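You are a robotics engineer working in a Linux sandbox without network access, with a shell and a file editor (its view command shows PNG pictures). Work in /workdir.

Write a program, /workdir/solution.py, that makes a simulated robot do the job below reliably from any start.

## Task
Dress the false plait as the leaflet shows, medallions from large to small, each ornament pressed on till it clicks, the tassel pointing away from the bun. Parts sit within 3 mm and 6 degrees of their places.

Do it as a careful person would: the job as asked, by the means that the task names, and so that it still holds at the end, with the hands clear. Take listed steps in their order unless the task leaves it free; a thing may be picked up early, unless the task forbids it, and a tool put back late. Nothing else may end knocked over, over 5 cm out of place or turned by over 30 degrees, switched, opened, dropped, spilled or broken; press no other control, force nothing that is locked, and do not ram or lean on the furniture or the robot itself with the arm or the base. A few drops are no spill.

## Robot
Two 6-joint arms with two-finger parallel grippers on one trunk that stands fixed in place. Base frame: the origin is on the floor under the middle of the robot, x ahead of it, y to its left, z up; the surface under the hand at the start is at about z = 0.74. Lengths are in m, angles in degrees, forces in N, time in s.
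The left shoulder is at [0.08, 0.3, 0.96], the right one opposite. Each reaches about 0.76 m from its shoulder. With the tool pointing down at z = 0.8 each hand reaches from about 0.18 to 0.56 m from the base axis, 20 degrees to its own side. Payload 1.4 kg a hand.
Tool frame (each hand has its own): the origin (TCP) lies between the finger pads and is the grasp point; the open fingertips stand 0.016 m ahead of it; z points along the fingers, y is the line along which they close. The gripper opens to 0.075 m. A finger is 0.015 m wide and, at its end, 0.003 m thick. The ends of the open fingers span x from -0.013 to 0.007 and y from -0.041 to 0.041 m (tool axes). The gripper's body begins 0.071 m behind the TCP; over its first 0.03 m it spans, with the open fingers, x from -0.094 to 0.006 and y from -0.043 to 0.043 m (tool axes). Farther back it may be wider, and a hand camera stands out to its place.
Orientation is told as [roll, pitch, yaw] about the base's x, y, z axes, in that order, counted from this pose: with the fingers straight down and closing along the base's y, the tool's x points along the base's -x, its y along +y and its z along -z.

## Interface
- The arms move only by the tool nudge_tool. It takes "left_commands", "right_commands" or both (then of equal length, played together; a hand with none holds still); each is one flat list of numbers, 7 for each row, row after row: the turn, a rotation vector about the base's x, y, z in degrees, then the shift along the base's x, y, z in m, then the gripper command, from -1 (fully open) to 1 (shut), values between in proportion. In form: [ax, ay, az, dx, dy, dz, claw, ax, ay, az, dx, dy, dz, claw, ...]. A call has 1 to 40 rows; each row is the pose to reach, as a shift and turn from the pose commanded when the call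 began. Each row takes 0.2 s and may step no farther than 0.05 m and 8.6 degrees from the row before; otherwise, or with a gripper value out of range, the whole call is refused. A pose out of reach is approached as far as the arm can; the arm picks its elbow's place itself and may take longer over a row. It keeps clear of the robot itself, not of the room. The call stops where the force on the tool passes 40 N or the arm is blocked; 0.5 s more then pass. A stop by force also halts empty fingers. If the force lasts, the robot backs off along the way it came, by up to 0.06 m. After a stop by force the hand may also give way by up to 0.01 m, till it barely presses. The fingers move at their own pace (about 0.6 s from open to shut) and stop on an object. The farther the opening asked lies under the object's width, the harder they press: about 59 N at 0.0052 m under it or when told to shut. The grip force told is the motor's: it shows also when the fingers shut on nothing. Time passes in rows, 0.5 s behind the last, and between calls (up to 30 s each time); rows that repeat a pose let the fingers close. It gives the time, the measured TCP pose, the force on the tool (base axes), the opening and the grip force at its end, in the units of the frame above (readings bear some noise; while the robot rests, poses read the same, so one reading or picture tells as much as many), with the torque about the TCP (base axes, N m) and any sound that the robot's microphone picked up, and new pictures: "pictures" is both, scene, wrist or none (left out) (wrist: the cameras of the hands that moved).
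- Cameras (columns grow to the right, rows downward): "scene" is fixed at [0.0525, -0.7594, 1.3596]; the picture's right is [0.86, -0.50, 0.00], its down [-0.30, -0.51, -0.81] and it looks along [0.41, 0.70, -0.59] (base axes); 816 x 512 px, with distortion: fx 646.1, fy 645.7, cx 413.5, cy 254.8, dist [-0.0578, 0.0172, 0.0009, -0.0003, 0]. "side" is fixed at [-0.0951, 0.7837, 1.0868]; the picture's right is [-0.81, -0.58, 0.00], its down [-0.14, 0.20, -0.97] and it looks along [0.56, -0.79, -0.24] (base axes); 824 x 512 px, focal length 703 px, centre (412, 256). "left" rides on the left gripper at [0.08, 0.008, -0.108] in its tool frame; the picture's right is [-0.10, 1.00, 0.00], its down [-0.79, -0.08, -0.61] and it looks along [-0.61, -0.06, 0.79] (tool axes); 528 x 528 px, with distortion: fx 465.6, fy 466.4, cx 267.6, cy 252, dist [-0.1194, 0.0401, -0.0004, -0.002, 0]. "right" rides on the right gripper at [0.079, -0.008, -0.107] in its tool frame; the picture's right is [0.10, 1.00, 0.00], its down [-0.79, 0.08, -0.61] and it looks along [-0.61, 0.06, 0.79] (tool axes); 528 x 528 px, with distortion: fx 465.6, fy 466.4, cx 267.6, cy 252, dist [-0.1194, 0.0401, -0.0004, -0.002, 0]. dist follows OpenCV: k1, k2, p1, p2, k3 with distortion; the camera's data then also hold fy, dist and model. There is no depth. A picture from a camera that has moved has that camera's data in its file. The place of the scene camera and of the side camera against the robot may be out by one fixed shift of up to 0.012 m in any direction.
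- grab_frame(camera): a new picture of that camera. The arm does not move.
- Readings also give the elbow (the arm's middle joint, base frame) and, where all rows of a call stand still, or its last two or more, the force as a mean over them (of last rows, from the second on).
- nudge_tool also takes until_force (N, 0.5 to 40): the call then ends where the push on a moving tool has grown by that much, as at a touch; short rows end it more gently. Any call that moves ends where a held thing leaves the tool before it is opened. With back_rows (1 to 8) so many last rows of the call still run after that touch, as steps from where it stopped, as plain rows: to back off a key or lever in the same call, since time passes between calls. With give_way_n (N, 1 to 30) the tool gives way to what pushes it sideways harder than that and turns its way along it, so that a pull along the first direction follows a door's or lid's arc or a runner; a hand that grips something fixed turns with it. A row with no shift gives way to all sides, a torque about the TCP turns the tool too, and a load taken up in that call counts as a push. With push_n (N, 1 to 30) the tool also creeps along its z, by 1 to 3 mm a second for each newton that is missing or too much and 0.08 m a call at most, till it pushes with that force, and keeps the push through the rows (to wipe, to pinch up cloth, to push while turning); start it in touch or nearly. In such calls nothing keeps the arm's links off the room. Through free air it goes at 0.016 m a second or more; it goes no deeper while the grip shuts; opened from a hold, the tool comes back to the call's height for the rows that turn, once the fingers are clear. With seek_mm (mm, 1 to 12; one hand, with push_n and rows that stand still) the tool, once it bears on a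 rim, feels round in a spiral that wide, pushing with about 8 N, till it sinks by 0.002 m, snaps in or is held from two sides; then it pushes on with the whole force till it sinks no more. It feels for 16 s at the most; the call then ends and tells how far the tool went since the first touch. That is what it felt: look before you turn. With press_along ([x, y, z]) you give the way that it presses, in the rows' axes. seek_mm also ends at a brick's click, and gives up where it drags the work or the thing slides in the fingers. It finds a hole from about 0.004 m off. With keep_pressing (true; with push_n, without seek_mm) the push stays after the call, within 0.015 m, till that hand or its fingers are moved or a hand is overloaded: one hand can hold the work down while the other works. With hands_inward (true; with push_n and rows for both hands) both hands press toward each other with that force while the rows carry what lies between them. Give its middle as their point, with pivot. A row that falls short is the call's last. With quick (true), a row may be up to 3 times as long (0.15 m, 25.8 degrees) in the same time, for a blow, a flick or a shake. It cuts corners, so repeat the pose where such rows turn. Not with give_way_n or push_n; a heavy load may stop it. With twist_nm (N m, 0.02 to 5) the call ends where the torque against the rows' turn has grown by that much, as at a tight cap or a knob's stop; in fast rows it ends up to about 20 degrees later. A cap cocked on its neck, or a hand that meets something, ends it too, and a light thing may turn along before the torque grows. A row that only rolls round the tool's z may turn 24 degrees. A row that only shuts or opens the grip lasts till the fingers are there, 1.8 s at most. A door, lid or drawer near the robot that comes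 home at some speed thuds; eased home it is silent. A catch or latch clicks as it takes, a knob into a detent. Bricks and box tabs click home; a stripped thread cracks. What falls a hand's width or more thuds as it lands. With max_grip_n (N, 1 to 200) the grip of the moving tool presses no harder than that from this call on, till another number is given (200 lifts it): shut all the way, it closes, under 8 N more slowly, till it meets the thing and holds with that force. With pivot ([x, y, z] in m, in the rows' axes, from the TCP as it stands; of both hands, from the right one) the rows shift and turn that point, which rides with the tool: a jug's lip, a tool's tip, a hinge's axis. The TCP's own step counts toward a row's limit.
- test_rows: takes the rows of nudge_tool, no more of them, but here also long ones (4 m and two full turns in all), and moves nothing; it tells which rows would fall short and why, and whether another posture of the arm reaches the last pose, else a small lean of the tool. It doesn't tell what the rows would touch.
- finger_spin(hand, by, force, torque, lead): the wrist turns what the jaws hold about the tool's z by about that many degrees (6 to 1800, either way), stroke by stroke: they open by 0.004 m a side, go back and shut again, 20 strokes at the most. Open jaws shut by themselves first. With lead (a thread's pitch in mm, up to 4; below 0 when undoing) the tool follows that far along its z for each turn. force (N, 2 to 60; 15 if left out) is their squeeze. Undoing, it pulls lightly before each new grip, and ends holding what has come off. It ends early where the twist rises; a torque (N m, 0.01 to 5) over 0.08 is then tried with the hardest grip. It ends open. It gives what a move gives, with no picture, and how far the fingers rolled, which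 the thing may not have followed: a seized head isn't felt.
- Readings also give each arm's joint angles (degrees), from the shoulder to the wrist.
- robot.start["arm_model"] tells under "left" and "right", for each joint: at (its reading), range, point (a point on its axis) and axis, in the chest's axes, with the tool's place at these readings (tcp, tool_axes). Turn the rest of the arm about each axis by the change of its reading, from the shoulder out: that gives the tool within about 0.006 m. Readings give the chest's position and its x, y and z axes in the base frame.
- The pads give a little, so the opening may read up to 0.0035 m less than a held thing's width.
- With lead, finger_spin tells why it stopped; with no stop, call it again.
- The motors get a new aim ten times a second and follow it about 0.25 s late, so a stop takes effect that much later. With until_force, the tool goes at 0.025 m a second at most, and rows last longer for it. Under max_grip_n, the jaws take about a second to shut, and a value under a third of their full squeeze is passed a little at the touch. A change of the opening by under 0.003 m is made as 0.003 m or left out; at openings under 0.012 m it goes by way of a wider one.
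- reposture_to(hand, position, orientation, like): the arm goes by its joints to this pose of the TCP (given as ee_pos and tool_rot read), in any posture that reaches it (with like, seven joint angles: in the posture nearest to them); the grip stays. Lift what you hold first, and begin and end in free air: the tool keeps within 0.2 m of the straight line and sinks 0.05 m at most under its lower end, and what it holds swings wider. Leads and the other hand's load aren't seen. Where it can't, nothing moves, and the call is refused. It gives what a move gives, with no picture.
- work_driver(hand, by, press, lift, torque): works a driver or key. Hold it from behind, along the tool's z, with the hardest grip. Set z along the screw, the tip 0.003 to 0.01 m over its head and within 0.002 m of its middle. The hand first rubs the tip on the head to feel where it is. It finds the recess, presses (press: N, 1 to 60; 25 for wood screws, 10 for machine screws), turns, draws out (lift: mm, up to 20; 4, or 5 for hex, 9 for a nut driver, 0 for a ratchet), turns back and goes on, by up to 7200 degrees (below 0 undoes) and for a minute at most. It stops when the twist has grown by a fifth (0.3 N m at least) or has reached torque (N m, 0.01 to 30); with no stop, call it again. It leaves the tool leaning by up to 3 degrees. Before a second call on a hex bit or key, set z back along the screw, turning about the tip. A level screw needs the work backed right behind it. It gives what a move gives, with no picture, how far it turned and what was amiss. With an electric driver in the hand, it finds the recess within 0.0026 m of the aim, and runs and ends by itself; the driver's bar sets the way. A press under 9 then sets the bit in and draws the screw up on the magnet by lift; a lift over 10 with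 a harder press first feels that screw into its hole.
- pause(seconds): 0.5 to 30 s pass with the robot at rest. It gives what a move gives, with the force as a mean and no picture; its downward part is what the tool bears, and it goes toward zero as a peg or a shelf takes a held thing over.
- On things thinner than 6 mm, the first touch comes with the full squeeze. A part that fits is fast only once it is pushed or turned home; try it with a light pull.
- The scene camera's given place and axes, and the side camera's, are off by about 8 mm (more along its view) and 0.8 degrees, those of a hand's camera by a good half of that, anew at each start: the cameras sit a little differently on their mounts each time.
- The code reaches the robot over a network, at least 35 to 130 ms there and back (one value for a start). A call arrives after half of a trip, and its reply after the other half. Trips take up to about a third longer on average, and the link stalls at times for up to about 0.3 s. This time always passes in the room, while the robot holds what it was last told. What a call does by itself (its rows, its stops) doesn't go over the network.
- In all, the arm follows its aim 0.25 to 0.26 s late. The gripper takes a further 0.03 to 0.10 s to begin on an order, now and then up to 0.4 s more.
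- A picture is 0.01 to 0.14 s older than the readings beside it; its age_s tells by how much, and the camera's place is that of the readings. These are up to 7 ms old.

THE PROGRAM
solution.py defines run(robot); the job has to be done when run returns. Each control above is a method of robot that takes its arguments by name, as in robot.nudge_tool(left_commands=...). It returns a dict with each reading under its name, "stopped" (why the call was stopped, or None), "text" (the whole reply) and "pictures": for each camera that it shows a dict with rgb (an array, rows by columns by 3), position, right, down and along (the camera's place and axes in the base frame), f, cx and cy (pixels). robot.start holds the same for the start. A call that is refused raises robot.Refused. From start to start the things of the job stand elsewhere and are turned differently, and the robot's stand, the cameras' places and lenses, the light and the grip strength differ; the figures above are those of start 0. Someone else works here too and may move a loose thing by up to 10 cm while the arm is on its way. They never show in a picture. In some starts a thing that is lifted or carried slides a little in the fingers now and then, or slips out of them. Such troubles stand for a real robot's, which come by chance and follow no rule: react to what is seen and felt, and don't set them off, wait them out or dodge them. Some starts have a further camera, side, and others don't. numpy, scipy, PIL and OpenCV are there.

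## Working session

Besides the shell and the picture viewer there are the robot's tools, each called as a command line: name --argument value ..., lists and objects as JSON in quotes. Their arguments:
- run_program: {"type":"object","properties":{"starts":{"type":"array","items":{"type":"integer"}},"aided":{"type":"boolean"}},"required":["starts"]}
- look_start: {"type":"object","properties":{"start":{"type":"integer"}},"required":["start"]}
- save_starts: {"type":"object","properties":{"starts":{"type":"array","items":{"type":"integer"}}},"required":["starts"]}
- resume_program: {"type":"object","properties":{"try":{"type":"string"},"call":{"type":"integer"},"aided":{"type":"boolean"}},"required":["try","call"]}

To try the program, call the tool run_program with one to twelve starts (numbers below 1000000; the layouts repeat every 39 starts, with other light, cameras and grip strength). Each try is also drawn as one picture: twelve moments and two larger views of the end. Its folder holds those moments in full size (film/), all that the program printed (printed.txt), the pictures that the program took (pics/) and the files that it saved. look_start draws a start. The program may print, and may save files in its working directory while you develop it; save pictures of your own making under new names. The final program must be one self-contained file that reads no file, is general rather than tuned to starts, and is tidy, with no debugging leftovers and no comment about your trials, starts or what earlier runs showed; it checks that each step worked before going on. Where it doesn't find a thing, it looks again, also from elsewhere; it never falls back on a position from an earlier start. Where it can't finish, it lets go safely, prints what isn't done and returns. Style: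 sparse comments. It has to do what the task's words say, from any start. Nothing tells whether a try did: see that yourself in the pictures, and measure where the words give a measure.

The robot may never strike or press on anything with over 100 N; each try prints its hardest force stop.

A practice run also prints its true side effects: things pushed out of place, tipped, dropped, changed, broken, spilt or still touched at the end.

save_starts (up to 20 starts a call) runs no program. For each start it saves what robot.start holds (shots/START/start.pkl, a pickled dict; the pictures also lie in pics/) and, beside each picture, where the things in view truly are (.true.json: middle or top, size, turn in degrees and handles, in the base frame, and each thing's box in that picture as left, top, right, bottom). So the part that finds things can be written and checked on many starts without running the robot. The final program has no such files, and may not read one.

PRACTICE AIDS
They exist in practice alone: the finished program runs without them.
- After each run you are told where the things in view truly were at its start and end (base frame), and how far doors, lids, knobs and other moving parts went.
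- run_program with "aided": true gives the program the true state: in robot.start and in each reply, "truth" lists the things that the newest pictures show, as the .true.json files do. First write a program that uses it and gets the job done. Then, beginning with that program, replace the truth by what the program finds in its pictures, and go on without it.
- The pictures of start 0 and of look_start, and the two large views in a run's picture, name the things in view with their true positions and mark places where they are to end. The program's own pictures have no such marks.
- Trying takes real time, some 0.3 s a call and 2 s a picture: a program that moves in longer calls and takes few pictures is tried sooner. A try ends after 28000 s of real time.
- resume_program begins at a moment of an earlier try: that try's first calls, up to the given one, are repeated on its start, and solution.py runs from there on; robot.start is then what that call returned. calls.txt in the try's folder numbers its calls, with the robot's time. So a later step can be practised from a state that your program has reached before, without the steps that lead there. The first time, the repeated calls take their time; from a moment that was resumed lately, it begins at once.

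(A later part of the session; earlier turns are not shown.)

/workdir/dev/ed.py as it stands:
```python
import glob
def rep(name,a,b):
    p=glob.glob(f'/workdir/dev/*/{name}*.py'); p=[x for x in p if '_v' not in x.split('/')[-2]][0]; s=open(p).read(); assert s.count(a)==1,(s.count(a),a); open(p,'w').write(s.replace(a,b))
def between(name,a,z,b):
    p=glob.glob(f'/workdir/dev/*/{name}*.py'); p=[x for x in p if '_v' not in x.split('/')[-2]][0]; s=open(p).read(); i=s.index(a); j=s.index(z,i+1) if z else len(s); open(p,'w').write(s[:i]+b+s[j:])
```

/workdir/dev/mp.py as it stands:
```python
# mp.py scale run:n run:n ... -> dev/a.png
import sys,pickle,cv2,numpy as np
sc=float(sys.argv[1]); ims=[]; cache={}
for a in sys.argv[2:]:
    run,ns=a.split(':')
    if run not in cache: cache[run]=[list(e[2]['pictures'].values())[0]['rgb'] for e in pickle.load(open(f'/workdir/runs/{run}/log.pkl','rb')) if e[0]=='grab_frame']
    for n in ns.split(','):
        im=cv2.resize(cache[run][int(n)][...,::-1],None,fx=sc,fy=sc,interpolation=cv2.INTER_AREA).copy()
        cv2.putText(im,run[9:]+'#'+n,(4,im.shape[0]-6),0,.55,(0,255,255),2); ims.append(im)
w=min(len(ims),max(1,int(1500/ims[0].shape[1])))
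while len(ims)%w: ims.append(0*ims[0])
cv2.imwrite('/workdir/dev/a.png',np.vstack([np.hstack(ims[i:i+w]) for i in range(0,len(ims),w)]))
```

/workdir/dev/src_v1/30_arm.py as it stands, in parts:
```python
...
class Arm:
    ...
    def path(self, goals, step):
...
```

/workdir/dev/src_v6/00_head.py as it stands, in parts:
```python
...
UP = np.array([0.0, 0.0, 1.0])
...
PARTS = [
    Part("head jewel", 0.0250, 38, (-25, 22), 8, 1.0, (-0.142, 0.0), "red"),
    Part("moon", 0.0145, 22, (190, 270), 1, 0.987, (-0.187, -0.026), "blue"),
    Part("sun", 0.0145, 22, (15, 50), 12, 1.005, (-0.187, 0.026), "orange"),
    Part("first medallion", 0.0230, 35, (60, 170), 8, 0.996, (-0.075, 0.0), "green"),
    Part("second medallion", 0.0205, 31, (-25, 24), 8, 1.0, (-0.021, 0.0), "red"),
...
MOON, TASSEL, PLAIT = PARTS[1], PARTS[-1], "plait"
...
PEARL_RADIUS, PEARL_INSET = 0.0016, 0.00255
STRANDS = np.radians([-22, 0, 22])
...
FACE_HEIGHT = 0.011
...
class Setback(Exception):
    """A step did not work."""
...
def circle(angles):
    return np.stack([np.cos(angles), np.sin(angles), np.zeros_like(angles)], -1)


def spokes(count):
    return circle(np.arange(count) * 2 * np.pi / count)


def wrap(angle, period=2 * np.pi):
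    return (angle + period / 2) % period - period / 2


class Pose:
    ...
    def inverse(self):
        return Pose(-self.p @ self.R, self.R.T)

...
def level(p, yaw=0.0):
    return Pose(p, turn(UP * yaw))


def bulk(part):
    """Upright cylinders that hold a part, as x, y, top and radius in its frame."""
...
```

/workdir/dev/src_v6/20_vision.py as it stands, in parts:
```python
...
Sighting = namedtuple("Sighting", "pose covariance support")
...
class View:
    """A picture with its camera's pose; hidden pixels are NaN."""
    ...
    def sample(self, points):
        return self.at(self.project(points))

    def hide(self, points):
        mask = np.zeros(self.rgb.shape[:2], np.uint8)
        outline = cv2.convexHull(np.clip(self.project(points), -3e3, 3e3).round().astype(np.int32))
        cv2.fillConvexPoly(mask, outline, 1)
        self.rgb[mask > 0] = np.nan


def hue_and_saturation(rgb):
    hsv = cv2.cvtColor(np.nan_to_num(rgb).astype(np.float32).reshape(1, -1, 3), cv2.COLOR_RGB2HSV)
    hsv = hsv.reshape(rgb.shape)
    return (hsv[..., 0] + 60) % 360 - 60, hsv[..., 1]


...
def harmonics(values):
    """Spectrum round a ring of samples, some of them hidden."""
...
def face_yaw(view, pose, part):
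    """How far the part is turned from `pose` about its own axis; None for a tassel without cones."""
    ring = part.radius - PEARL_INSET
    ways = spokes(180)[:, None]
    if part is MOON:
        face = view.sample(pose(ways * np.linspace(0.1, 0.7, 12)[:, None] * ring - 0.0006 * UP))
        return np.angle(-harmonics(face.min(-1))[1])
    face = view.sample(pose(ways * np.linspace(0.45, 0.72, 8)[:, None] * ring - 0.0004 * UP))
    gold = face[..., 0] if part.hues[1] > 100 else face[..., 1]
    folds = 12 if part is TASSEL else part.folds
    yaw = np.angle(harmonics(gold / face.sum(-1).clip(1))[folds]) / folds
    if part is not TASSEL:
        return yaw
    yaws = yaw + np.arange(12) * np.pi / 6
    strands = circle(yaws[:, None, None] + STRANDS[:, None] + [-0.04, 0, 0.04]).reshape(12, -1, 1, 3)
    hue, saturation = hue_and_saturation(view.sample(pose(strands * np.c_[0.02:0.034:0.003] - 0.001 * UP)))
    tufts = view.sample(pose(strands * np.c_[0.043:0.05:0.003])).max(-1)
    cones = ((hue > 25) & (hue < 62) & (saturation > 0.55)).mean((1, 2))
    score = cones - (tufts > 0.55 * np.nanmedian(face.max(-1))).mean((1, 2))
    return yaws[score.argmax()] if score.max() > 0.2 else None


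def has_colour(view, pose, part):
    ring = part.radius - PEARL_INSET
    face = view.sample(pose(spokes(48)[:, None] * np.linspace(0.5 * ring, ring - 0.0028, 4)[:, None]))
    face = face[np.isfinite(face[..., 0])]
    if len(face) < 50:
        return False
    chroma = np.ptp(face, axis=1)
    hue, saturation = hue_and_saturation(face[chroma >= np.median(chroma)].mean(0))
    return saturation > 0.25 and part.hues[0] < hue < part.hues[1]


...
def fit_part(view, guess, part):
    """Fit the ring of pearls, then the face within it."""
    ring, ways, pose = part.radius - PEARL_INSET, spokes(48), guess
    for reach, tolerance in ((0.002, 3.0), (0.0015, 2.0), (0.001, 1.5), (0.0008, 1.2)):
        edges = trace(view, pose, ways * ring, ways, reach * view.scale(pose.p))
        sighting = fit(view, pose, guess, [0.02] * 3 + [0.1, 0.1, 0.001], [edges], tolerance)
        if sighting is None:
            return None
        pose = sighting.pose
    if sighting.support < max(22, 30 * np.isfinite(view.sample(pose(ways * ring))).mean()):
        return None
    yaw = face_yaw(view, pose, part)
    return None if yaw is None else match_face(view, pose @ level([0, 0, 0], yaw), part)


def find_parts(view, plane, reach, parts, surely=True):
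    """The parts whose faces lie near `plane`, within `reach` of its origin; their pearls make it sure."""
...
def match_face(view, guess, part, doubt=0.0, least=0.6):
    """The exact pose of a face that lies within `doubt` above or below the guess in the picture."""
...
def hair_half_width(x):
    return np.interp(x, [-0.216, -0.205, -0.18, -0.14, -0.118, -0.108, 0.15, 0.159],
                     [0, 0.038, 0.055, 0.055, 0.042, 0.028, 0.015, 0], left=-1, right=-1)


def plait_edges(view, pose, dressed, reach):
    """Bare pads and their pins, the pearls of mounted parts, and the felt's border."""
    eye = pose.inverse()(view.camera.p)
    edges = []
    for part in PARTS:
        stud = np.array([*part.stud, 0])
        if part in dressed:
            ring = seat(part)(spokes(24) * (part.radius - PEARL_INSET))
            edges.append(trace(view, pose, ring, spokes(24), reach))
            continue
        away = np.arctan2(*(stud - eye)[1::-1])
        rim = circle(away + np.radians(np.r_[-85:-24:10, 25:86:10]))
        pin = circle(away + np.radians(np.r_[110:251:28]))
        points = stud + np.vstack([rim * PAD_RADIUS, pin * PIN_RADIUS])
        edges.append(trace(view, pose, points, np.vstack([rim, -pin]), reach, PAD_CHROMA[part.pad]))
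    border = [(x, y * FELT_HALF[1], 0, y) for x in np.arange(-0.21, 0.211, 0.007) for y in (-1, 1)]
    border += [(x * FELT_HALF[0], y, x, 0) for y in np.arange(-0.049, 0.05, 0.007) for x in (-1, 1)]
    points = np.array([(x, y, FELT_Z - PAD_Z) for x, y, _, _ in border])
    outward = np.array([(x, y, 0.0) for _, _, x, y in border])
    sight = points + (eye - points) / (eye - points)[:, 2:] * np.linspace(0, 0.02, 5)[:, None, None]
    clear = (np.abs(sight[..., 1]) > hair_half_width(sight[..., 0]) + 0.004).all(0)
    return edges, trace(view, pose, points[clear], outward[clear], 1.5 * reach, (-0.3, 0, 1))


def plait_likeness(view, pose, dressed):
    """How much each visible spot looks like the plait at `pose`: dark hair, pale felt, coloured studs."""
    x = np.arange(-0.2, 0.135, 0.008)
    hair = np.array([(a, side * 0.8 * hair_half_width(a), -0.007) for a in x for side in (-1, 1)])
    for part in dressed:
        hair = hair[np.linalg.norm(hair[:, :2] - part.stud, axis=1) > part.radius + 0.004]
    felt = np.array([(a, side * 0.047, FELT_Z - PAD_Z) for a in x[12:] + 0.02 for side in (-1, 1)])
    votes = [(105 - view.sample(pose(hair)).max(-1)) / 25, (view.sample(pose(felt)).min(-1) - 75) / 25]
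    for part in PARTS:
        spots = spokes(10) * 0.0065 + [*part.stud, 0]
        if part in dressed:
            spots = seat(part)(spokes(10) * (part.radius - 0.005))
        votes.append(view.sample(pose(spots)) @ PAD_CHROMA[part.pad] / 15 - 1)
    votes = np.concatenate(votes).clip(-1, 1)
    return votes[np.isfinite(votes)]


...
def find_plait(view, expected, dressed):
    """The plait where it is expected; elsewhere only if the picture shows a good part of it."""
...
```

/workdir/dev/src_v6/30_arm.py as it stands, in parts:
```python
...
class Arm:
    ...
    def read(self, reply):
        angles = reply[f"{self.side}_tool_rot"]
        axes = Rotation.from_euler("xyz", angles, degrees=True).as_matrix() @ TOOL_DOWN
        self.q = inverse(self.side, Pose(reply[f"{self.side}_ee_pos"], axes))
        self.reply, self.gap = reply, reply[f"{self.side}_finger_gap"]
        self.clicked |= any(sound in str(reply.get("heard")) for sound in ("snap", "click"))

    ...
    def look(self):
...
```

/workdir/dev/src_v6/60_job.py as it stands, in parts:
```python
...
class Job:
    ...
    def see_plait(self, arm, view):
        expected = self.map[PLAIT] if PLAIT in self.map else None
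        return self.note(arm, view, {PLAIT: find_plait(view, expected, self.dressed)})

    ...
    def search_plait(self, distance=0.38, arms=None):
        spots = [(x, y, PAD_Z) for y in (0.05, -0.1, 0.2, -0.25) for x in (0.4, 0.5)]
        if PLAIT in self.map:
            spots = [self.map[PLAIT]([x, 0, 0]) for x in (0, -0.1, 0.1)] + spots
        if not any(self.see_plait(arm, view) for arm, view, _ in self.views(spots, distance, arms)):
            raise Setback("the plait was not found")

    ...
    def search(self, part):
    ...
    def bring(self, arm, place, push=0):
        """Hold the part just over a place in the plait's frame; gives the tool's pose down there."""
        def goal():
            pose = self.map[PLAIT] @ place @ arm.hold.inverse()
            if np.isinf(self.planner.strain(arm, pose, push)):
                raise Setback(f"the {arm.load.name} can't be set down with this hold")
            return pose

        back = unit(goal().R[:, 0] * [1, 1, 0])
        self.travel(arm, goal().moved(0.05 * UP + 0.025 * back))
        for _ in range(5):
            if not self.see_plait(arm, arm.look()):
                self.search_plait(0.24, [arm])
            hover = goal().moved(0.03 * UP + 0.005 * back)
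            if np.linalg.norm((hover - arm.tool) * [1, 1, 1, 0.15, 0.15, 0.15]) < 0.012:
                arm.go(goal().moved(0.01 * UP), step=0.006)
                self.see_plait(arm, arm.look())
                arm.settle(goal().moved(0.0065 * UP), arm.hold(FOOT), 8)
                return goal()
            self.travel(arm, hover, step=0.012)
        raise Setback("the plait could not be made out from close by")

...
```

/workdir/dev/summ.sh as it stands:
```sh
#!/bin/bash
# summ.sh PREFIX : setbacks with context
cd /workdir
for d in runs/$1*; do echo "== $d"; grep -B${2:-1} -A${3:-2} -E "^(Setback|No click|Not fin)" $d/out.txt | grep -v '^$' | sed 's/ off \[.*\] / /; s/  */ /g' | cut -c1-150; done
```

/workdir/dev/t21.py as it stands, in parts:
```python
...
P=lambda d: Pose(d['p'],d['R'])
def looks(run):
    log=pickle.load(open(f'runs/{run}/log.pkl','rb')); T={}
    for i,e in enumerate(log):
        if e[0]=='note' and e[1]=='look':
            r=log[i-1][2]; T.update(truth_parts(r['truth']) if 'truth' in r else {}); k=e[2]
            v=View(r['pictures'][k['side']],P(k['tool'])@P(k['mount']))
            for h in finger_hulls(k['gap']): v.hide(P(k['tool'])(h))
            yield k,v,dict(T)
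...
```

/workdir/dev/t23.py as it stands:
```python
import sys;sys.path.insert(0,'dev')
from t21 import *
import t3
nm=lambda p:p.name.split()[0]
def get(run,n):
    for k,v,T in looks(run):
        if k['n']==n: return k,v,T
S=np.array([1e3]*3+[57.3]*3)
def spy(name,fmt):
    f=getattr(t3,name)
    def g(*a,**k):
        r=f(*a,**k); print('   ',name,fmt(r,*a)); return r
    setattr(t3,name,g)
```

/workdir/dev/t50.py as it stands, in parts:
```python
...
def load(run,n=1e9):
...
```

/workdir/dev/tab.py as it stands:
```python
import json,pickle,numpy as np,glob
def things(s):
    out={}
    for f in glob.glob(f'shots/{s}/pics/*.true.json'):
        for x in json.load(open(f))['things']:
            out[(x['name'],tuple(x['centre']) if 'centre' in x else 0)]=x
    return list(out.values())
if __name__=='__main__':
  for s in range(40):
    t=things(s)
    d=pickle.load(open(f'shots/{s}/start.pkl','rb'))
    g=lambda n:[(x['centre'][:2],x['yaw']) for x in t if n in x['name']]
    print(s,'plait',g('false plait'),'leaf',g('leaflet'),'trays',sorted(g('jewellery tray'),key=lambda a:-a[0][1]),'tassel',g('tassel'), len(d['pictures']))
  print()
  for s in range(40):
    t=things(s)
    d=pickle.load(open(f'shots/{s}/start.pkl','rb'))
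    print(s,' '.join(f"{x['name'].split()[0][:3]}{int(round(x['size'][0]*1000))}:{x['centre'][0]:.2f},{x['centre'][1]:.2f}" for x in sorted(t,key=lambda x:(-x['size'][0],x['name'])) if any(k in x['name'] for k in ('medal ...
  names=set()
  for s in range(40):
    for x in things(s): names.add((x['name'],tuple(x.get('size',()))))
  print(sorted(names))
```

View /workdir/dev/a.png

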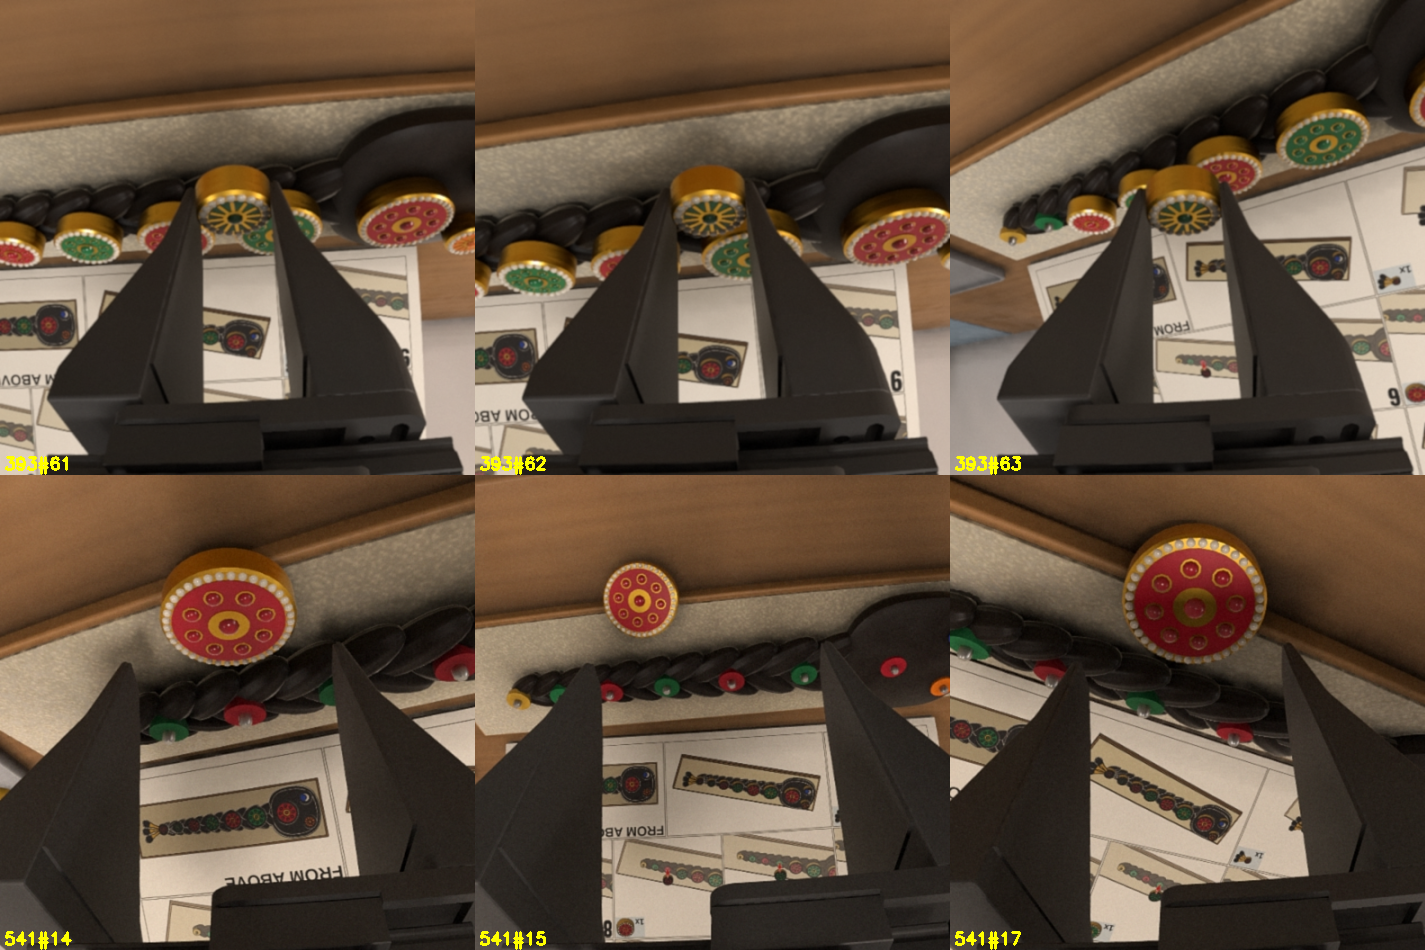

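```bash
cd /workdir; cat runs/02[15679]_*/out.txt | grep -o '^true .*\]' | python3 -c "
import sys,numpy as np,collections
D=collections.defaultdict(list)
for l in sys.stdin: D[l.split()[1]].append([float(x) for x in l[l.index('[')+1:l.index(']')].split()][:3])
for k,v in D.items(): print(k,len(v),np.mean(v,0).round(2),np.std(v,0).round(2))
"
cd dev; cat > /tmp/e.py <<'EOF'
import sys,glob; sys.path.insert(0,'/workdir/dev')
from ed import *
rep('20','''def plait_edges(''','''def clear_of_hair(eye, points):
    """Which points on the felt can be seen from `eye`, all in the plait's frame."""
    sight = points + (eye - points) / (eye - points)[:, 2:] * np.linspace(0, 0.02, 5)[:, None, None]
    return (np.abs(sight[..., 1]) > hair_half_width(sight[..., 0]) + 0.004).all(0)


def plait_edges(''')
rep('20','''    sight = points + (eye - points) / (eye - points)[:, 2:] * np.linspace(0, 0.02, 5)[:, None, None]
    clear = (np.abs(sight[..., 1]) > hair_half_width(sight[..., 0]) + 0.004).all(0)
''','''    clear = clear_of_hair(eye, points)
''')
rep('20','''    votes = [(105 - view''','''    felt = felt[clear_of_hair(pose.inverse()(view.camera.p), felt)]
    votes = [(105 - view''')
rep('60','''        for _ in range(5):
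            if not self.see_plait(arm, arm.look()):
                self.search_plait(0.24, [arm])''','''        for attempt in range(5):
            if not self.see_plait(arm, arm.look()) and attempt < 3:
                self.search_plait(0.24, [arm])''')
rep('60','raise Setback("the plait could not be made out from close by")','raise Setback(f"the {arm.load.name} could not be brought over its place")')
rep('00','0.987','0.982'); rep('00','0.996','0.994'); rep('00','0.998','0.996')
EOF
python3 /tmp/e.py; cd ..; cat > dev/t67.py <<'EOF'
# plait finder: old vs new on logged looks
import sys;sys.path.insert(0,'dev')
from t23 import *
old={}
for f in sorted(glob.glob('dev/src_v6/[012]*.py')): exec(compile(open(f).read(),f,'exec'),old)
import collections; C=collections.Counter()
for d in sorted(glob.glob(sys.argv[1])):
    for k,v,T in looks(d[5:]):
        if k['by']=='pick' : continue
        dressed=PARTS[:k['dressed']]; exp=P(k['map']['plait']) if 'plait' in k['map'] else None
        if k['hold'] and k['dressed']<9:
            hp=P(k['tool'])@P(k['hold'])
            for x, y, top, radius in bulk(PARTS[k['dressed']]):
                rim = spokes(24) * (radius + 0.001)
                v.hide(hp(np.vstack([rim + [x, y, top], rim + [x, y, -FACE_HEIGHT]])))
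        a=old['find_plait'](v,exp,dressed); b=find_plait(v,exp,dressed)
        C[k['by'],bool(a),bool(b)]+=1
        if bool(a)!=bool(b) or a and np.abs((a.pose-b.pose)*S).max()>4 or b and exp and np.abs((exp-b.pose)*S).max()>20: print(d,k['n'],k['by'],a and (a.support,(a.pose-T['plait'])*S),b and (b.support,(b.pose-T['plait'])*S))
print(C)
EOF
export OMP_NUM_THREADS=1 OPENBLAS_NUM_THREADS=1; (timeout 560 python3 dev/t67.py 'runs/029_*' > /tmp/a.txt 2>&1 & timeout 560 python3 dev/t67.py 'runs/027_*' > /tmp/b.txt 2>&1; wait); cat /tmp/a.txt /tmp/b.txt
```

```text
head 60 [ 0.07 -0.05  0.2 ] [0.38 0.76 0.  ]
moon 60 [ 0.01 -0.08  0.2 ] [0.46 0.97 0.  ]
sun 60 [ 0.02 -0.11  0.2 ] [0.45 0.98 0.  ]
first 60 [ 0.01 -0.15  0.2 ] [0.32 0.51 0.  ]
second 60 [ 0.01 -0.03  0.2 ] [0.18 0.42 0.  ]
third 58 [-0.06  0.03  0.2 ] [0.29 0.4  0.  ]
fourth 58 [0.02 0.11 0.2 ] [0.27 0.47 0.  ]
fifth 58 [ 0.03 -0.09  0.2 ] [0.27 0.66 0.  ]
tassel 58 [-0.03 -0.02  0.2 ] [0.37 0.82 0.  ]
```

```bash
cd /workdir; export OMP_NUM_THREADS=1 OPENBLAS_NUM_THREADS=1; sed -i "s/        if k\['by'\]=='pick' : continue/        if k['by']=='pick' or k['by']=='misfits' and k['n']%3: continue/" dev/t67.py; (timeout 570 python3 -u dev/t67.py 'runs/029_start[35][019]*' > /tmp/a.txt 2>&1 & timeout 570 python3 -u dev/t67.py 'runs/029_start5[24][0129]' > /tmp/b.txt 2>&1; wait); cat /tmp/a.txt /tmp/b.txt
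```

```text
runs/029_start393 62 bring None (60, array([ 0.02,  1.12,  1.14, -0.22, -2.33, -0.53]))
runs/029_start393 64 bring None (60, array([ 0.52,  2.38, -0.61, -0.17, -2.94, -0.47]))
runs/029_start393 66 bring None (58, array([ 0.28,  2.04, -0.52, -0.22, -3.03, -0.52]))
runs/029_start393 68 bring None (58, array([-0.35,  1.27, -0.92, -0.26, -3.02, -0.6 ]))
runs/029_start393 73 bring (31, array([ 0.13, -3.  , -2.29, -1.29,  2.97, -1.25])) (62, array([ 0.75,  2.52,  0.68, -0.29, -2.57, -0.32]))
runs/029_start393 75 bring None (60, array([-0.15,  2.46, -0.56, -0.21, -2.1 , -0.37]))
runs/029_start511 55 bring None (59, array([ 2.92, -5.46,  0.25, -0.18, -0.19, -0.39]))
runs/029_start511 64 bring None (108, array([ 3.38, -4.27, -0.27,  0.  ,  0.17,  0.1 ]))
runs/029_start511 65 bring None (81, array([ 2.81, -6.55,  0.63, -0.12, -0.69, -0.25]))
runs/029_start511 66 bring None (62, array([ 1.74, -6.61,  0.06, -0.18, -0.18, -0.42]))
runs/029_start515 36 bring None (48, array([ 0.03, -3.33,  0.61, -0.19,  0.09, -0.14]))
runs/029_start518 65 bring None (63, array([ 1.3 ,  1.06,  0.4 ,  0.21, -2.34,  0.24]))
runs/029_start518 66 bring None (47, array([ 2.02,  4.05,  0.09, -0.14, -0.09,  0.11]))
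Counter({('bring', True, True): 155, ('views', True, True): 30, ('views', False, False): 20, ('misfits', True, True): 17, ('bring', False, True): 12, ('bring', False, False): 1})
runs/029_start522 67 bring None (150, array([ 0.04,  1.05,  0.79,  0.08, -0.31,  0.18]))
runs/029_start529 37 bring None (77, array([-1.07, -4.18,  0.11, -0.19, -0.12, -0.5 ]))
runs/029_start529 38 bring None (85, array([ 1.01, -2.62,  0.29, -0.18,  0.01, -0.33]))
runs/029_start541 39 bring None (33, array([ 1.71,  0.56, -1.45,  0.26, -0.39,  0.2 ]))
runs/029_start541 64 views None (46, array([-3.58,  5.18, -6.84,  1.07,  0.88, -0.26]))
runs/029_start542 31 bring None (27, array([ 0.24, -1.71,  0.39, -0.21, -0.23, -0.23]))
runs/029_start542 55 bring (50, array([ 7.65, -4.11, -3.84, -1.41,  0.1 , -1.59])) (66, array([ 2.61, -3.29,  0.16, -0.22,  0.23, -0.  ]))
Counter({('bring', True, True): 142, ('views', True, True): 23, ('misfits', True, True): 23, ('views', False, False): 20, ('bring', False, True): 5, ('views', False, True): 1})
```

```bash
cd /workdir; python3 - <<'EOF'
import pickle,numpy as np
np.set_printoptions(precision=1,suppress=True,linewidth=200)
for r in pickle.load(open('dev/t61.pkl','rb')):
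    if r['run'][:3] in ('029','027','026') and r['name']!='moon' and np.hypot(*r['err'][:2])>2.9: print(r['run'],r['name'],r['n'],round(r['lean']),r['err'],r['true'],r['true2'],r['ok'])
EOF
grep -A28 "tassel has moved" runs/029_start515/out.txt | sed 's/ off \[.*\] / /; s/  */ /g' | cut -c1-120 | head -24
```

```text
027_start392 first 37 20 [ 2.9 -1.1  0.1] [-3.8  1.1  6.2] [-0.9 -1.2  2.2] True
027_start395 tassel 67 10 [-1.9 -2.5  0.5] [2.3 2.4 5.2] [1.6 0.8 3.2] True
027_start423 tassel 77 24 [-1.9 -2.2  0.8] [2.4 2.  5.2] [2.4 2.  4.2] True
029_start522 tassel 67 34 [ 3.5  0.  -1.5] [-4.  -0.   7.2] [-3.3 -0.8  5.2] True
Setback c313 the tassel has moved
plan tassel call 313 right [67. 20. 0.] None
#70 see tassel 0.97 jump [ 0. -1.9 1.1 0. -0.7 29.7] res [-0.1 -0.2 0.2] 

Setback c315 the tassel has moved
plan tassel call 315 right [-53. 20. -0.] None
#71 see tassel 0.98 jump [-1. -1.2 -1. -0.5 0.4 -0.3] res [-0.1 0.2 0.3] 
#72 see tassel 0.97 jump [-0.2 0. 0.6 -0.3 0.2 -0.2] res [ 0.1 -0.1 -0.1] 
 settle [-0.7 -0.6 0. ] -> [ 0.9 -0.1 0.1] 2
 settle [ 1.1 -0.1 3.9] -> [-0.4 0.4 0.2] 4
#73 held change [ 0.3 0.2 -0. -0.3 0.2 1. ] pinch in part [-0.3 -0.4 -3.5] gap -1.6
 see plait 87.00 jump [-1.5 0.4 0.7 0.3 0.7 0.2] res [-0.4 0.1 -0.3] 
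#74 held change [-0. 0. 0. -0.1 -0.1 0.1] pinch in part [-0.3 -0.4 -3.5] gap -1.6
 see plait 75.00 jump [-0.8 0. -0.6 0.2 0.4 0.1] res [-0.2 0.2 0.2] 
#75 held change [-0. 0. 0. 0.1 0.1 -0.1] pinch in part [-0.3 -0.4 -3.5] gap -1.6
 see plait 62.00 jump [ 0.5 0.1 -0.1 0.2 0.1 0. ] res [-0.1 0.1 0.1] 
 settle [-0.6 0.6 4.1] -> [0.5 0.2 0.1] 4
 settle [0.5 0.2 5.6] -> [-0.2 -0.6 0.3] 3
 press [ 0.3 -1. -0.3] True 5
#76 see plait 72.00 jump [-1.1 0.3 0.3 0. 0.2 0.2] res [-0.1 -0.1 -0.2] 
 see tassel 0.97 jump [-0.4 0.6 0.4 -0.2 0.1 -0.1] res [-0. 0.1 0.1] 
true tassel [ 0. -0.1 0.2 0. 0. 0. ] 0
#77 see plait 71.00 jump [-0.6 0.1 0.4 0.1 0.2 0.2] res [-0.1 -0. -0.2] 
 see fifth 0.96 jump [ 0.1 -0.6 -0.9 -0.2 -0.1 0.2] res [-0. 0. 0.1] 
```

```bash
cd /workdir; dev/summ.sh 027_start399 2 2 | cut -c1-120; dev/summ.sh 029_start515 2 0 | cut -c1-120; grep -h "see tassel" runs/02[156789]_*/out.txt | wc -l;  grep "see tassel" runs/02[156789]_*/out.txt | python3 -c "
import sys,re
for l in sys.stdin:
    m=re.search(r'jump \[(.*?)\]',l)
    if m and abs(float(m[1].split()[5]))>8: print(re.sub(' +',' ',l)[:110])
"
```

```text
== runs/027_start399
#64 see tassel 0.91 jump [-1. -1.1 0.1 -1.8 0.7 29.5] res [-0. 0.9 1.2] 
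Setback c296 the tassel has moved
plan tassel call 296 right [-46. 20. 0.] None
#65 see tassel 0.97 jump [ -0.1 0.3 -0.1 -0.6 -0.4 -29.8] res [-0.2 0.2 0.3] 
Setback c298 the tassel has moved
plan tassel call 298 right [74. 4. 0.] None
#66 see tassel 0.97 jump [-1.2 -2.6 -0.1 -1.3 0.1 -0.2] res [ 0.1 0.3 -0.7] 
== runs/029_start515
#69 see tassel 0.94 jump [49.7 9.1 -1.7 -0.7 -1.7 11.4] res [-1.6 -1.4 1.7] 
Setback c313 the tassel has moved
--
#70 see tassel 0.97 jump [ 0. -1.9 1.1 0. -0.7 29.7] res [-0.1 -0.2 0.2] 
Setback c315 the tassel has moved
321
runs/021_start2011/out.txt:#74 see tassel 0.96 jump [ -4.1 -2.2 -66. -1.1 -0.9 13.9] res [-0.9 -0.1 1.9] off [
runs/027_start399/out.txt:#64 see tassel 0.91 jump [-1. -1.1 0.1 -1.8 0.7 29.5] res [-0. 0.9 1.2] off [-0.4 0.
runs/027_start399/out.txt:#65 see tassel 0.97 jump [ -0.1 0.3 -0.1 -0.6 -0.4 -29.8] res [-0.2 0.2 0.3] off [-0
runs/027_start423/out.txt:#70 see tassel 0.96 jump [ 29.5 4.1 -65.1 3.6 -0.1 -10.1] res [-1.7 -0.2 2.6] off [ 
runs/029_start515/out.txt:#69 see tassel 0.94 jump [49.7 9.1 -1.7 -0.7 -1.7 11.4] res [-1.6 -1.4 1.7] off [ 0.
runs/029_start515/out.txt:#70 see tassel 0.97 jump [ 0. -1.9 1.1 0. -0.7 29.7] res [-0.1 -0.2 0.2] off [ 0.1 0
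```

```bash
cd /workdir; python3 dev/mp.py 0.7 027_start399:64,65 029_start515:69,70
```

```text
(no output)
```

View /workdir/dev/a.png

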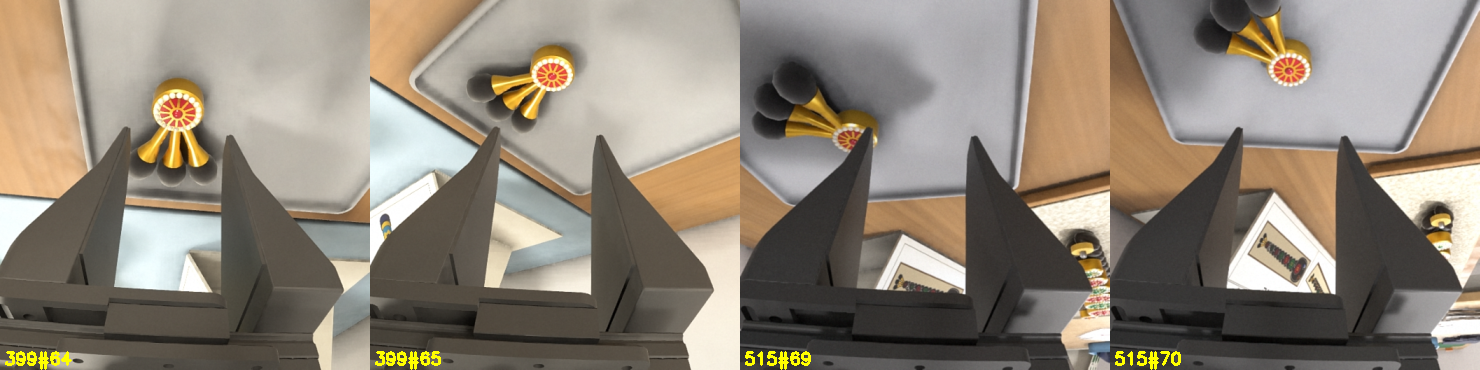

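```bash
cd /workdir; cat > dev/t68.py <<'EOF'
# collect views with the tassel in sight (true pose through the believed camera)
import sys;sys.path.insert(0,'dev')
from t23 import *
import re
out=[]
for d in sorted(glob.glob('runs/02[156789]_*')):
    ns=set()
    for l in open(d+'/out.txt'):
        for m in re.finditer(r'#(\d+)',l): n=int(m[1])
        if 'see tassel' in l: ns.add(n)
    for k,v,T in looks(d[5:]):
        if k['n'] in ns and TASSEL in T:
            out.append((d[5:],k['n'],k['by'],dict(vars(v),camera=vars(v.camera),rgb=v.rgb.astype(np.float16)),dict(p=T[TASSEL].p,R=T[TASSEL].R)))
pickle.dump(out,open('dev/t68.pkl','wb')); print(len(out))
EOF
python3 dev/t68.py; cd dev; cat > /tmp/e.py <<'EOF'
import sys,glob; sys.path.insert(0,'/workdir/dev')
from ed import *
rep('20','"""How far the part is turned from `pose` about its own axis; None for a tassel without cones."""','"""How far the face\'s pattern is turned from `pose` about its own axis."""')
between('20','    yaw = np.angle(harmonics(gold','def has_colour','''    return np.angle(harmonics(gold / face.sum(-1).clip(1))[folds]) / folds


def point_tassel(view, sighting):
    """Turn a sighting by whole spokes toward the gold cones and dark tufts; None if they leave a doubt."""
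    yaws, pose = np.arange(12) * np.pi / 6, sighting.pose
    fans = circle(yaws[:, None] + np.linspace(-0.5, 0.5, 21))[:, :, None]
    hue, saturation = hue_and_saturation(view.sample(pose(fans * np.c_[0.02:0.034:0.003] - 0.001 * UP)))
    cones = (hue > 25) & (hue < 62) & (saturation > 0.55)
    white = np.nanmedian(view.sample(pose(spokes(48) * (TASSEL.radius - PEARL_INSET))).max(-1))
    gaps = view.sample(pose(fans * np.c_[0.043:0.05:0.003])).max(-1) > 0.5 * white
    scores = cones.mean((1, 2)) - gaps.mean((1, 2)) / 2
    second, best = np.sort(scores)[-2:]
    if best < max(0.2, second + 0.08):
        return None
    return sighting._replace(pose=pose @ level([0, 0, 0], yaws[scores.argmax()]))


''')
rep('20','''    yaw = face_yaw(view, pose, part)
    return None if yaw is None else match_face(view, pose @ level([0, 0, 0], yaw), part)
''','''    sighting = match_face(view, pose @ level([0, 0, 0], face_yaw(view, pose, part)), part)
    return point_tassel(view, sighting) if sighting and part is TASSEL else sighting
''')
EOF
python3 /tmp/e.py; cd ..; cat > dev/t69.py <<'EOF'
import sys;sys.path.insert(0,'dev')
from t23 import *
import t3
f=t3.point_tassel; got=[]
t3.point_tassel=lambda v,s: (got.append(s),f(v,s))[1]
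out=[]
for run,n,by,vd,pose in pickle.load(open('dev/t68.pkl','rb'))[int(sys.argv[1])::2]:
    v=View.__new__(View); vars(v).update(vd); v.camera=P(vd['camera']); v.rgb=v.rgb.astype(np.float32); T=P(pose); got.clear()
    s=find_parts(v,level(T.p),0.05,[TASSEL]).get(TASSEL)
    if not s or abs(wrap(s.pose.yaw-T.yaw))>.12: print(run,n,by,len(got),s and (s.pose-T)*S)
    out+=[(run,n,vars(g.pose)) for g in got[:1]]
pickle.dump(out,open(f'dev/t69_{sys.argv[1]}.pkl','wb'))
EOF
export OMP_NUM_THREADS=1 OPENBLAS_NUM_THREADS=1; time (python3 -u dev/t69.py 0 & python3 -u dev/t69.py 1; wait)
```

```text
321
029_start522 64 pick 0 None
real	0m17.624s
user	0m33.642s
sys	0m0.955s
```

```bash
cd /workdir; cat > dev/t70.py <<'EOF'
import sys;sys.path.insert(0,'dev')
from t23 import *
G={(r,n):P(p) for i in (0,1) for r,n,p in pickle.load(open(f'dev/t69_{i}.pkl','rb'))}
A=[]
for run,n,by,vd,pose in pickle.load(open('dev/t68.pkl','rb')):
    if (run,n) not in G: continue
    view=View.__new__(View); vars(view).update(vd); view.camera=P(vd['camera']); view.rgb=view.rgb.astype(np.float32); pose=G[run,n]
    yaws=np.arange(12)*np.pi/6
    fans = circle(yaws[:, None] + np.linspace(-0.5, 0.5, 21))[:, :, None]
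    hue, saturation = hue_and_saturation(view.sample(pose(fans * np.c_[0.02:0.034:0.003] - 0.001 * UP)))
    cones = (hue > 25) & (hue < 62) & (saturation > 0.55)
    white = np.nanmedian(view.sample(pose(spokes(48) * (TASSEL.radius - PEARL_INSET))).max(-1))
    gaps = view.sample(pose(fans * np.c_[0.043:0.05:0.003])).max(-1) > 0.5 * white
    scores = cones.mean((1, 2)) - gaps.mean((1, 2)) / 2
    second, best = np.sort(scores)[-2:]; i=scores.argmax()
    A.append((best-second,best,cones[i].mean(),gaps[i].mean(),run,n,by))
print(np.percentile([a[:4] for a in A],[0,2,10,50,90,100],axis=0))
for a in sorted(A)[:6]+sorted(A,key=lambda a:a[1])[:4]: print(np.array(a[:4]),a[4:])
EOF
python3 dev/t70.py
```

```text
[[0.17 0.35 0.35 0.  ]
 [0.27 0.51 0.55 0.  ]
 [0.34 0.58 0.61 0.  ]
 [0.44 0.7  0.7  0.  ]
 [0.51 0.79 0.8  0.08]
 [0.6  0.97 0.97 0.13]]
[0.17 0.85 0.86 0.02] ('029_start522', 69, 'misfits')
[0.19 0.9  0.9  0.  ] ('027_start423', 72, 'pick')
[0.2  0.92 0.92 0.  ] ('027_start423', 71, 'pick')
[0.21 0.87 0.88 0.02] ('029_start522', 68, 'misfits')
[0.24 0.68 0.73 0.11] ('027_start399', 64, 'pick')
[0.25 0.41 0.41 0.  ] ('026_start261', 7, 'views')
[0.28 0.35 0.35 0.  ] ('028_start428', 7, 'views')
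[0.29 0.36 0.36 0.  ] ('029_start545', 7, 'views')
[0.27 0.37 0.37 0.  ] ('027_start422', 7, 'views')
[0.25 0.41 0.41 0.  ] ('026_start261', 7, 'views')
```

```bash
cd /workdir; cat > dev/t71.py <<'EOF'
import sys;sys.path.insert(0,'dev')
from t23 import *
G={(r,n):P(p) for i in (0,1) for r,n,p in pickle.load(open(f'dev/t69_{i}.pkl','rb'))}
A=[];B=[]
for run,n,by,vd,pose in pickle.load(open('dev/t68.pkl','rb')):
    if (run,n) not in G: continue
    view=View.__new__(View); vars(view).update(vd); view.camera=P(vd['camera']); view.rgb=view.rgb.astype(np.float32); pose=G[run,n]
    pose=point_tassel(view,Sighting(pose,0,0)).pose
    white = np.nanmedian(view.sample(pose(spokes(48) * (TASSEL.radius - PEARL_INSET))).max(-1))
    tuft=np.nanpercentile(view.sample(pose(circle(np.linspace(-.4,.4,9))[:,None]*np.c_[.043:.05:.003])).max(-1),80)
    cone=np.nanmedian(view.sample(pose(circle(STRANDS[:,None]+[-.08,0,.08]).reshape(-1,1,3)*np.c_[.022:.034:.003])).reshape(-1,3),0)
    B.append([*hue_and_saturation(cone),cone.max()/white,tuft/white])
    if by!='misfits': continue
    w=view.sample(pose(np.array([[x,y*-np.sign(pose.R[0,1]),-.044] for x in np.arange(-.08,.08,.01) for y in (.09,.1,.11)])))
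    if np.isfinite(w).any():
        w=np.nanmedian(w,0); A.append([*hue_and_saturation(w),w.max()/white])
print(len(A));print(np.percentile(A,[0,10,50,90,100],axis=0)); print(np.nanpercentile(B,[0,2,10,50,90,98,100],axis=0))
EOF
python3 dev/t71.py 2>&1 | grep -v -i warn
```

```text
98
[[25.49  0.05  0.6 ]
 [27.83  0.14  0.73]
 [29.79  0.41  0.8 ]
 [37.1   0.47  0.9 ]
 [46.53  0.54  1.04]]
[[35.75  0.62  0.68  0.2 ]
 [36.39  0.69  0.71  0.22]
 [37.44  0.71  0.75  0.25]
 [39.61  0.77  0.83  0.32]
 [42.11  0.81  0.93  0.41]
 [43.5   0.82  0.98  0.52]
 [46.34  0.82  1.08  0.69]]
```

```bash
cd /workdir; sed -i 's/cones = (hue > 25) \& (hue < 62)/cones = (hue > 30) \& (hue < 62)/' dev/src/20_vision.py; export OMP_NUM_THREADS=1 OPENBLAS_NUM_THREADS=1; (python3 -u dev/t69.py 0 & python3 -u dev/t69.py 1; wait); dev/build.sh; awk 'length>112{print FILENAME": "FNR": "length}' dev/src/*.py; rm -rf dev/src_v7; cp -r dev/src dev/src_v7; python3 -c "
import random; random.seed(7); s=random.sample(range(20000,999999),36); print(s,[x%39 for x in s])"
```

```text
029_start522 64 pick 0 None
1365 solution.py
[359563, 178176, 434002, 702554, 70631, 95954, 881168, 581913, 118702, 403452, 631097, 80816, 973893, 552084, 245127, 59317, 110122, 474710, 458485, 93248, 272353, 115119, 597814, 465140, 81981, 887017, 612921, 149815, 254083, 681259, 677911, 631316, 84867, 625136, 633984, 435949] [22, 24, 10, 8, 2, 14, 2, 33, 25, 36, 38, 8, 24, 0, 12, 37, 25, 2, 1, 38, 16, 30, 22, 26, 3, 1, 36, 16, 37, 7, 13, 23, 3, 5, 0, 7]
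```

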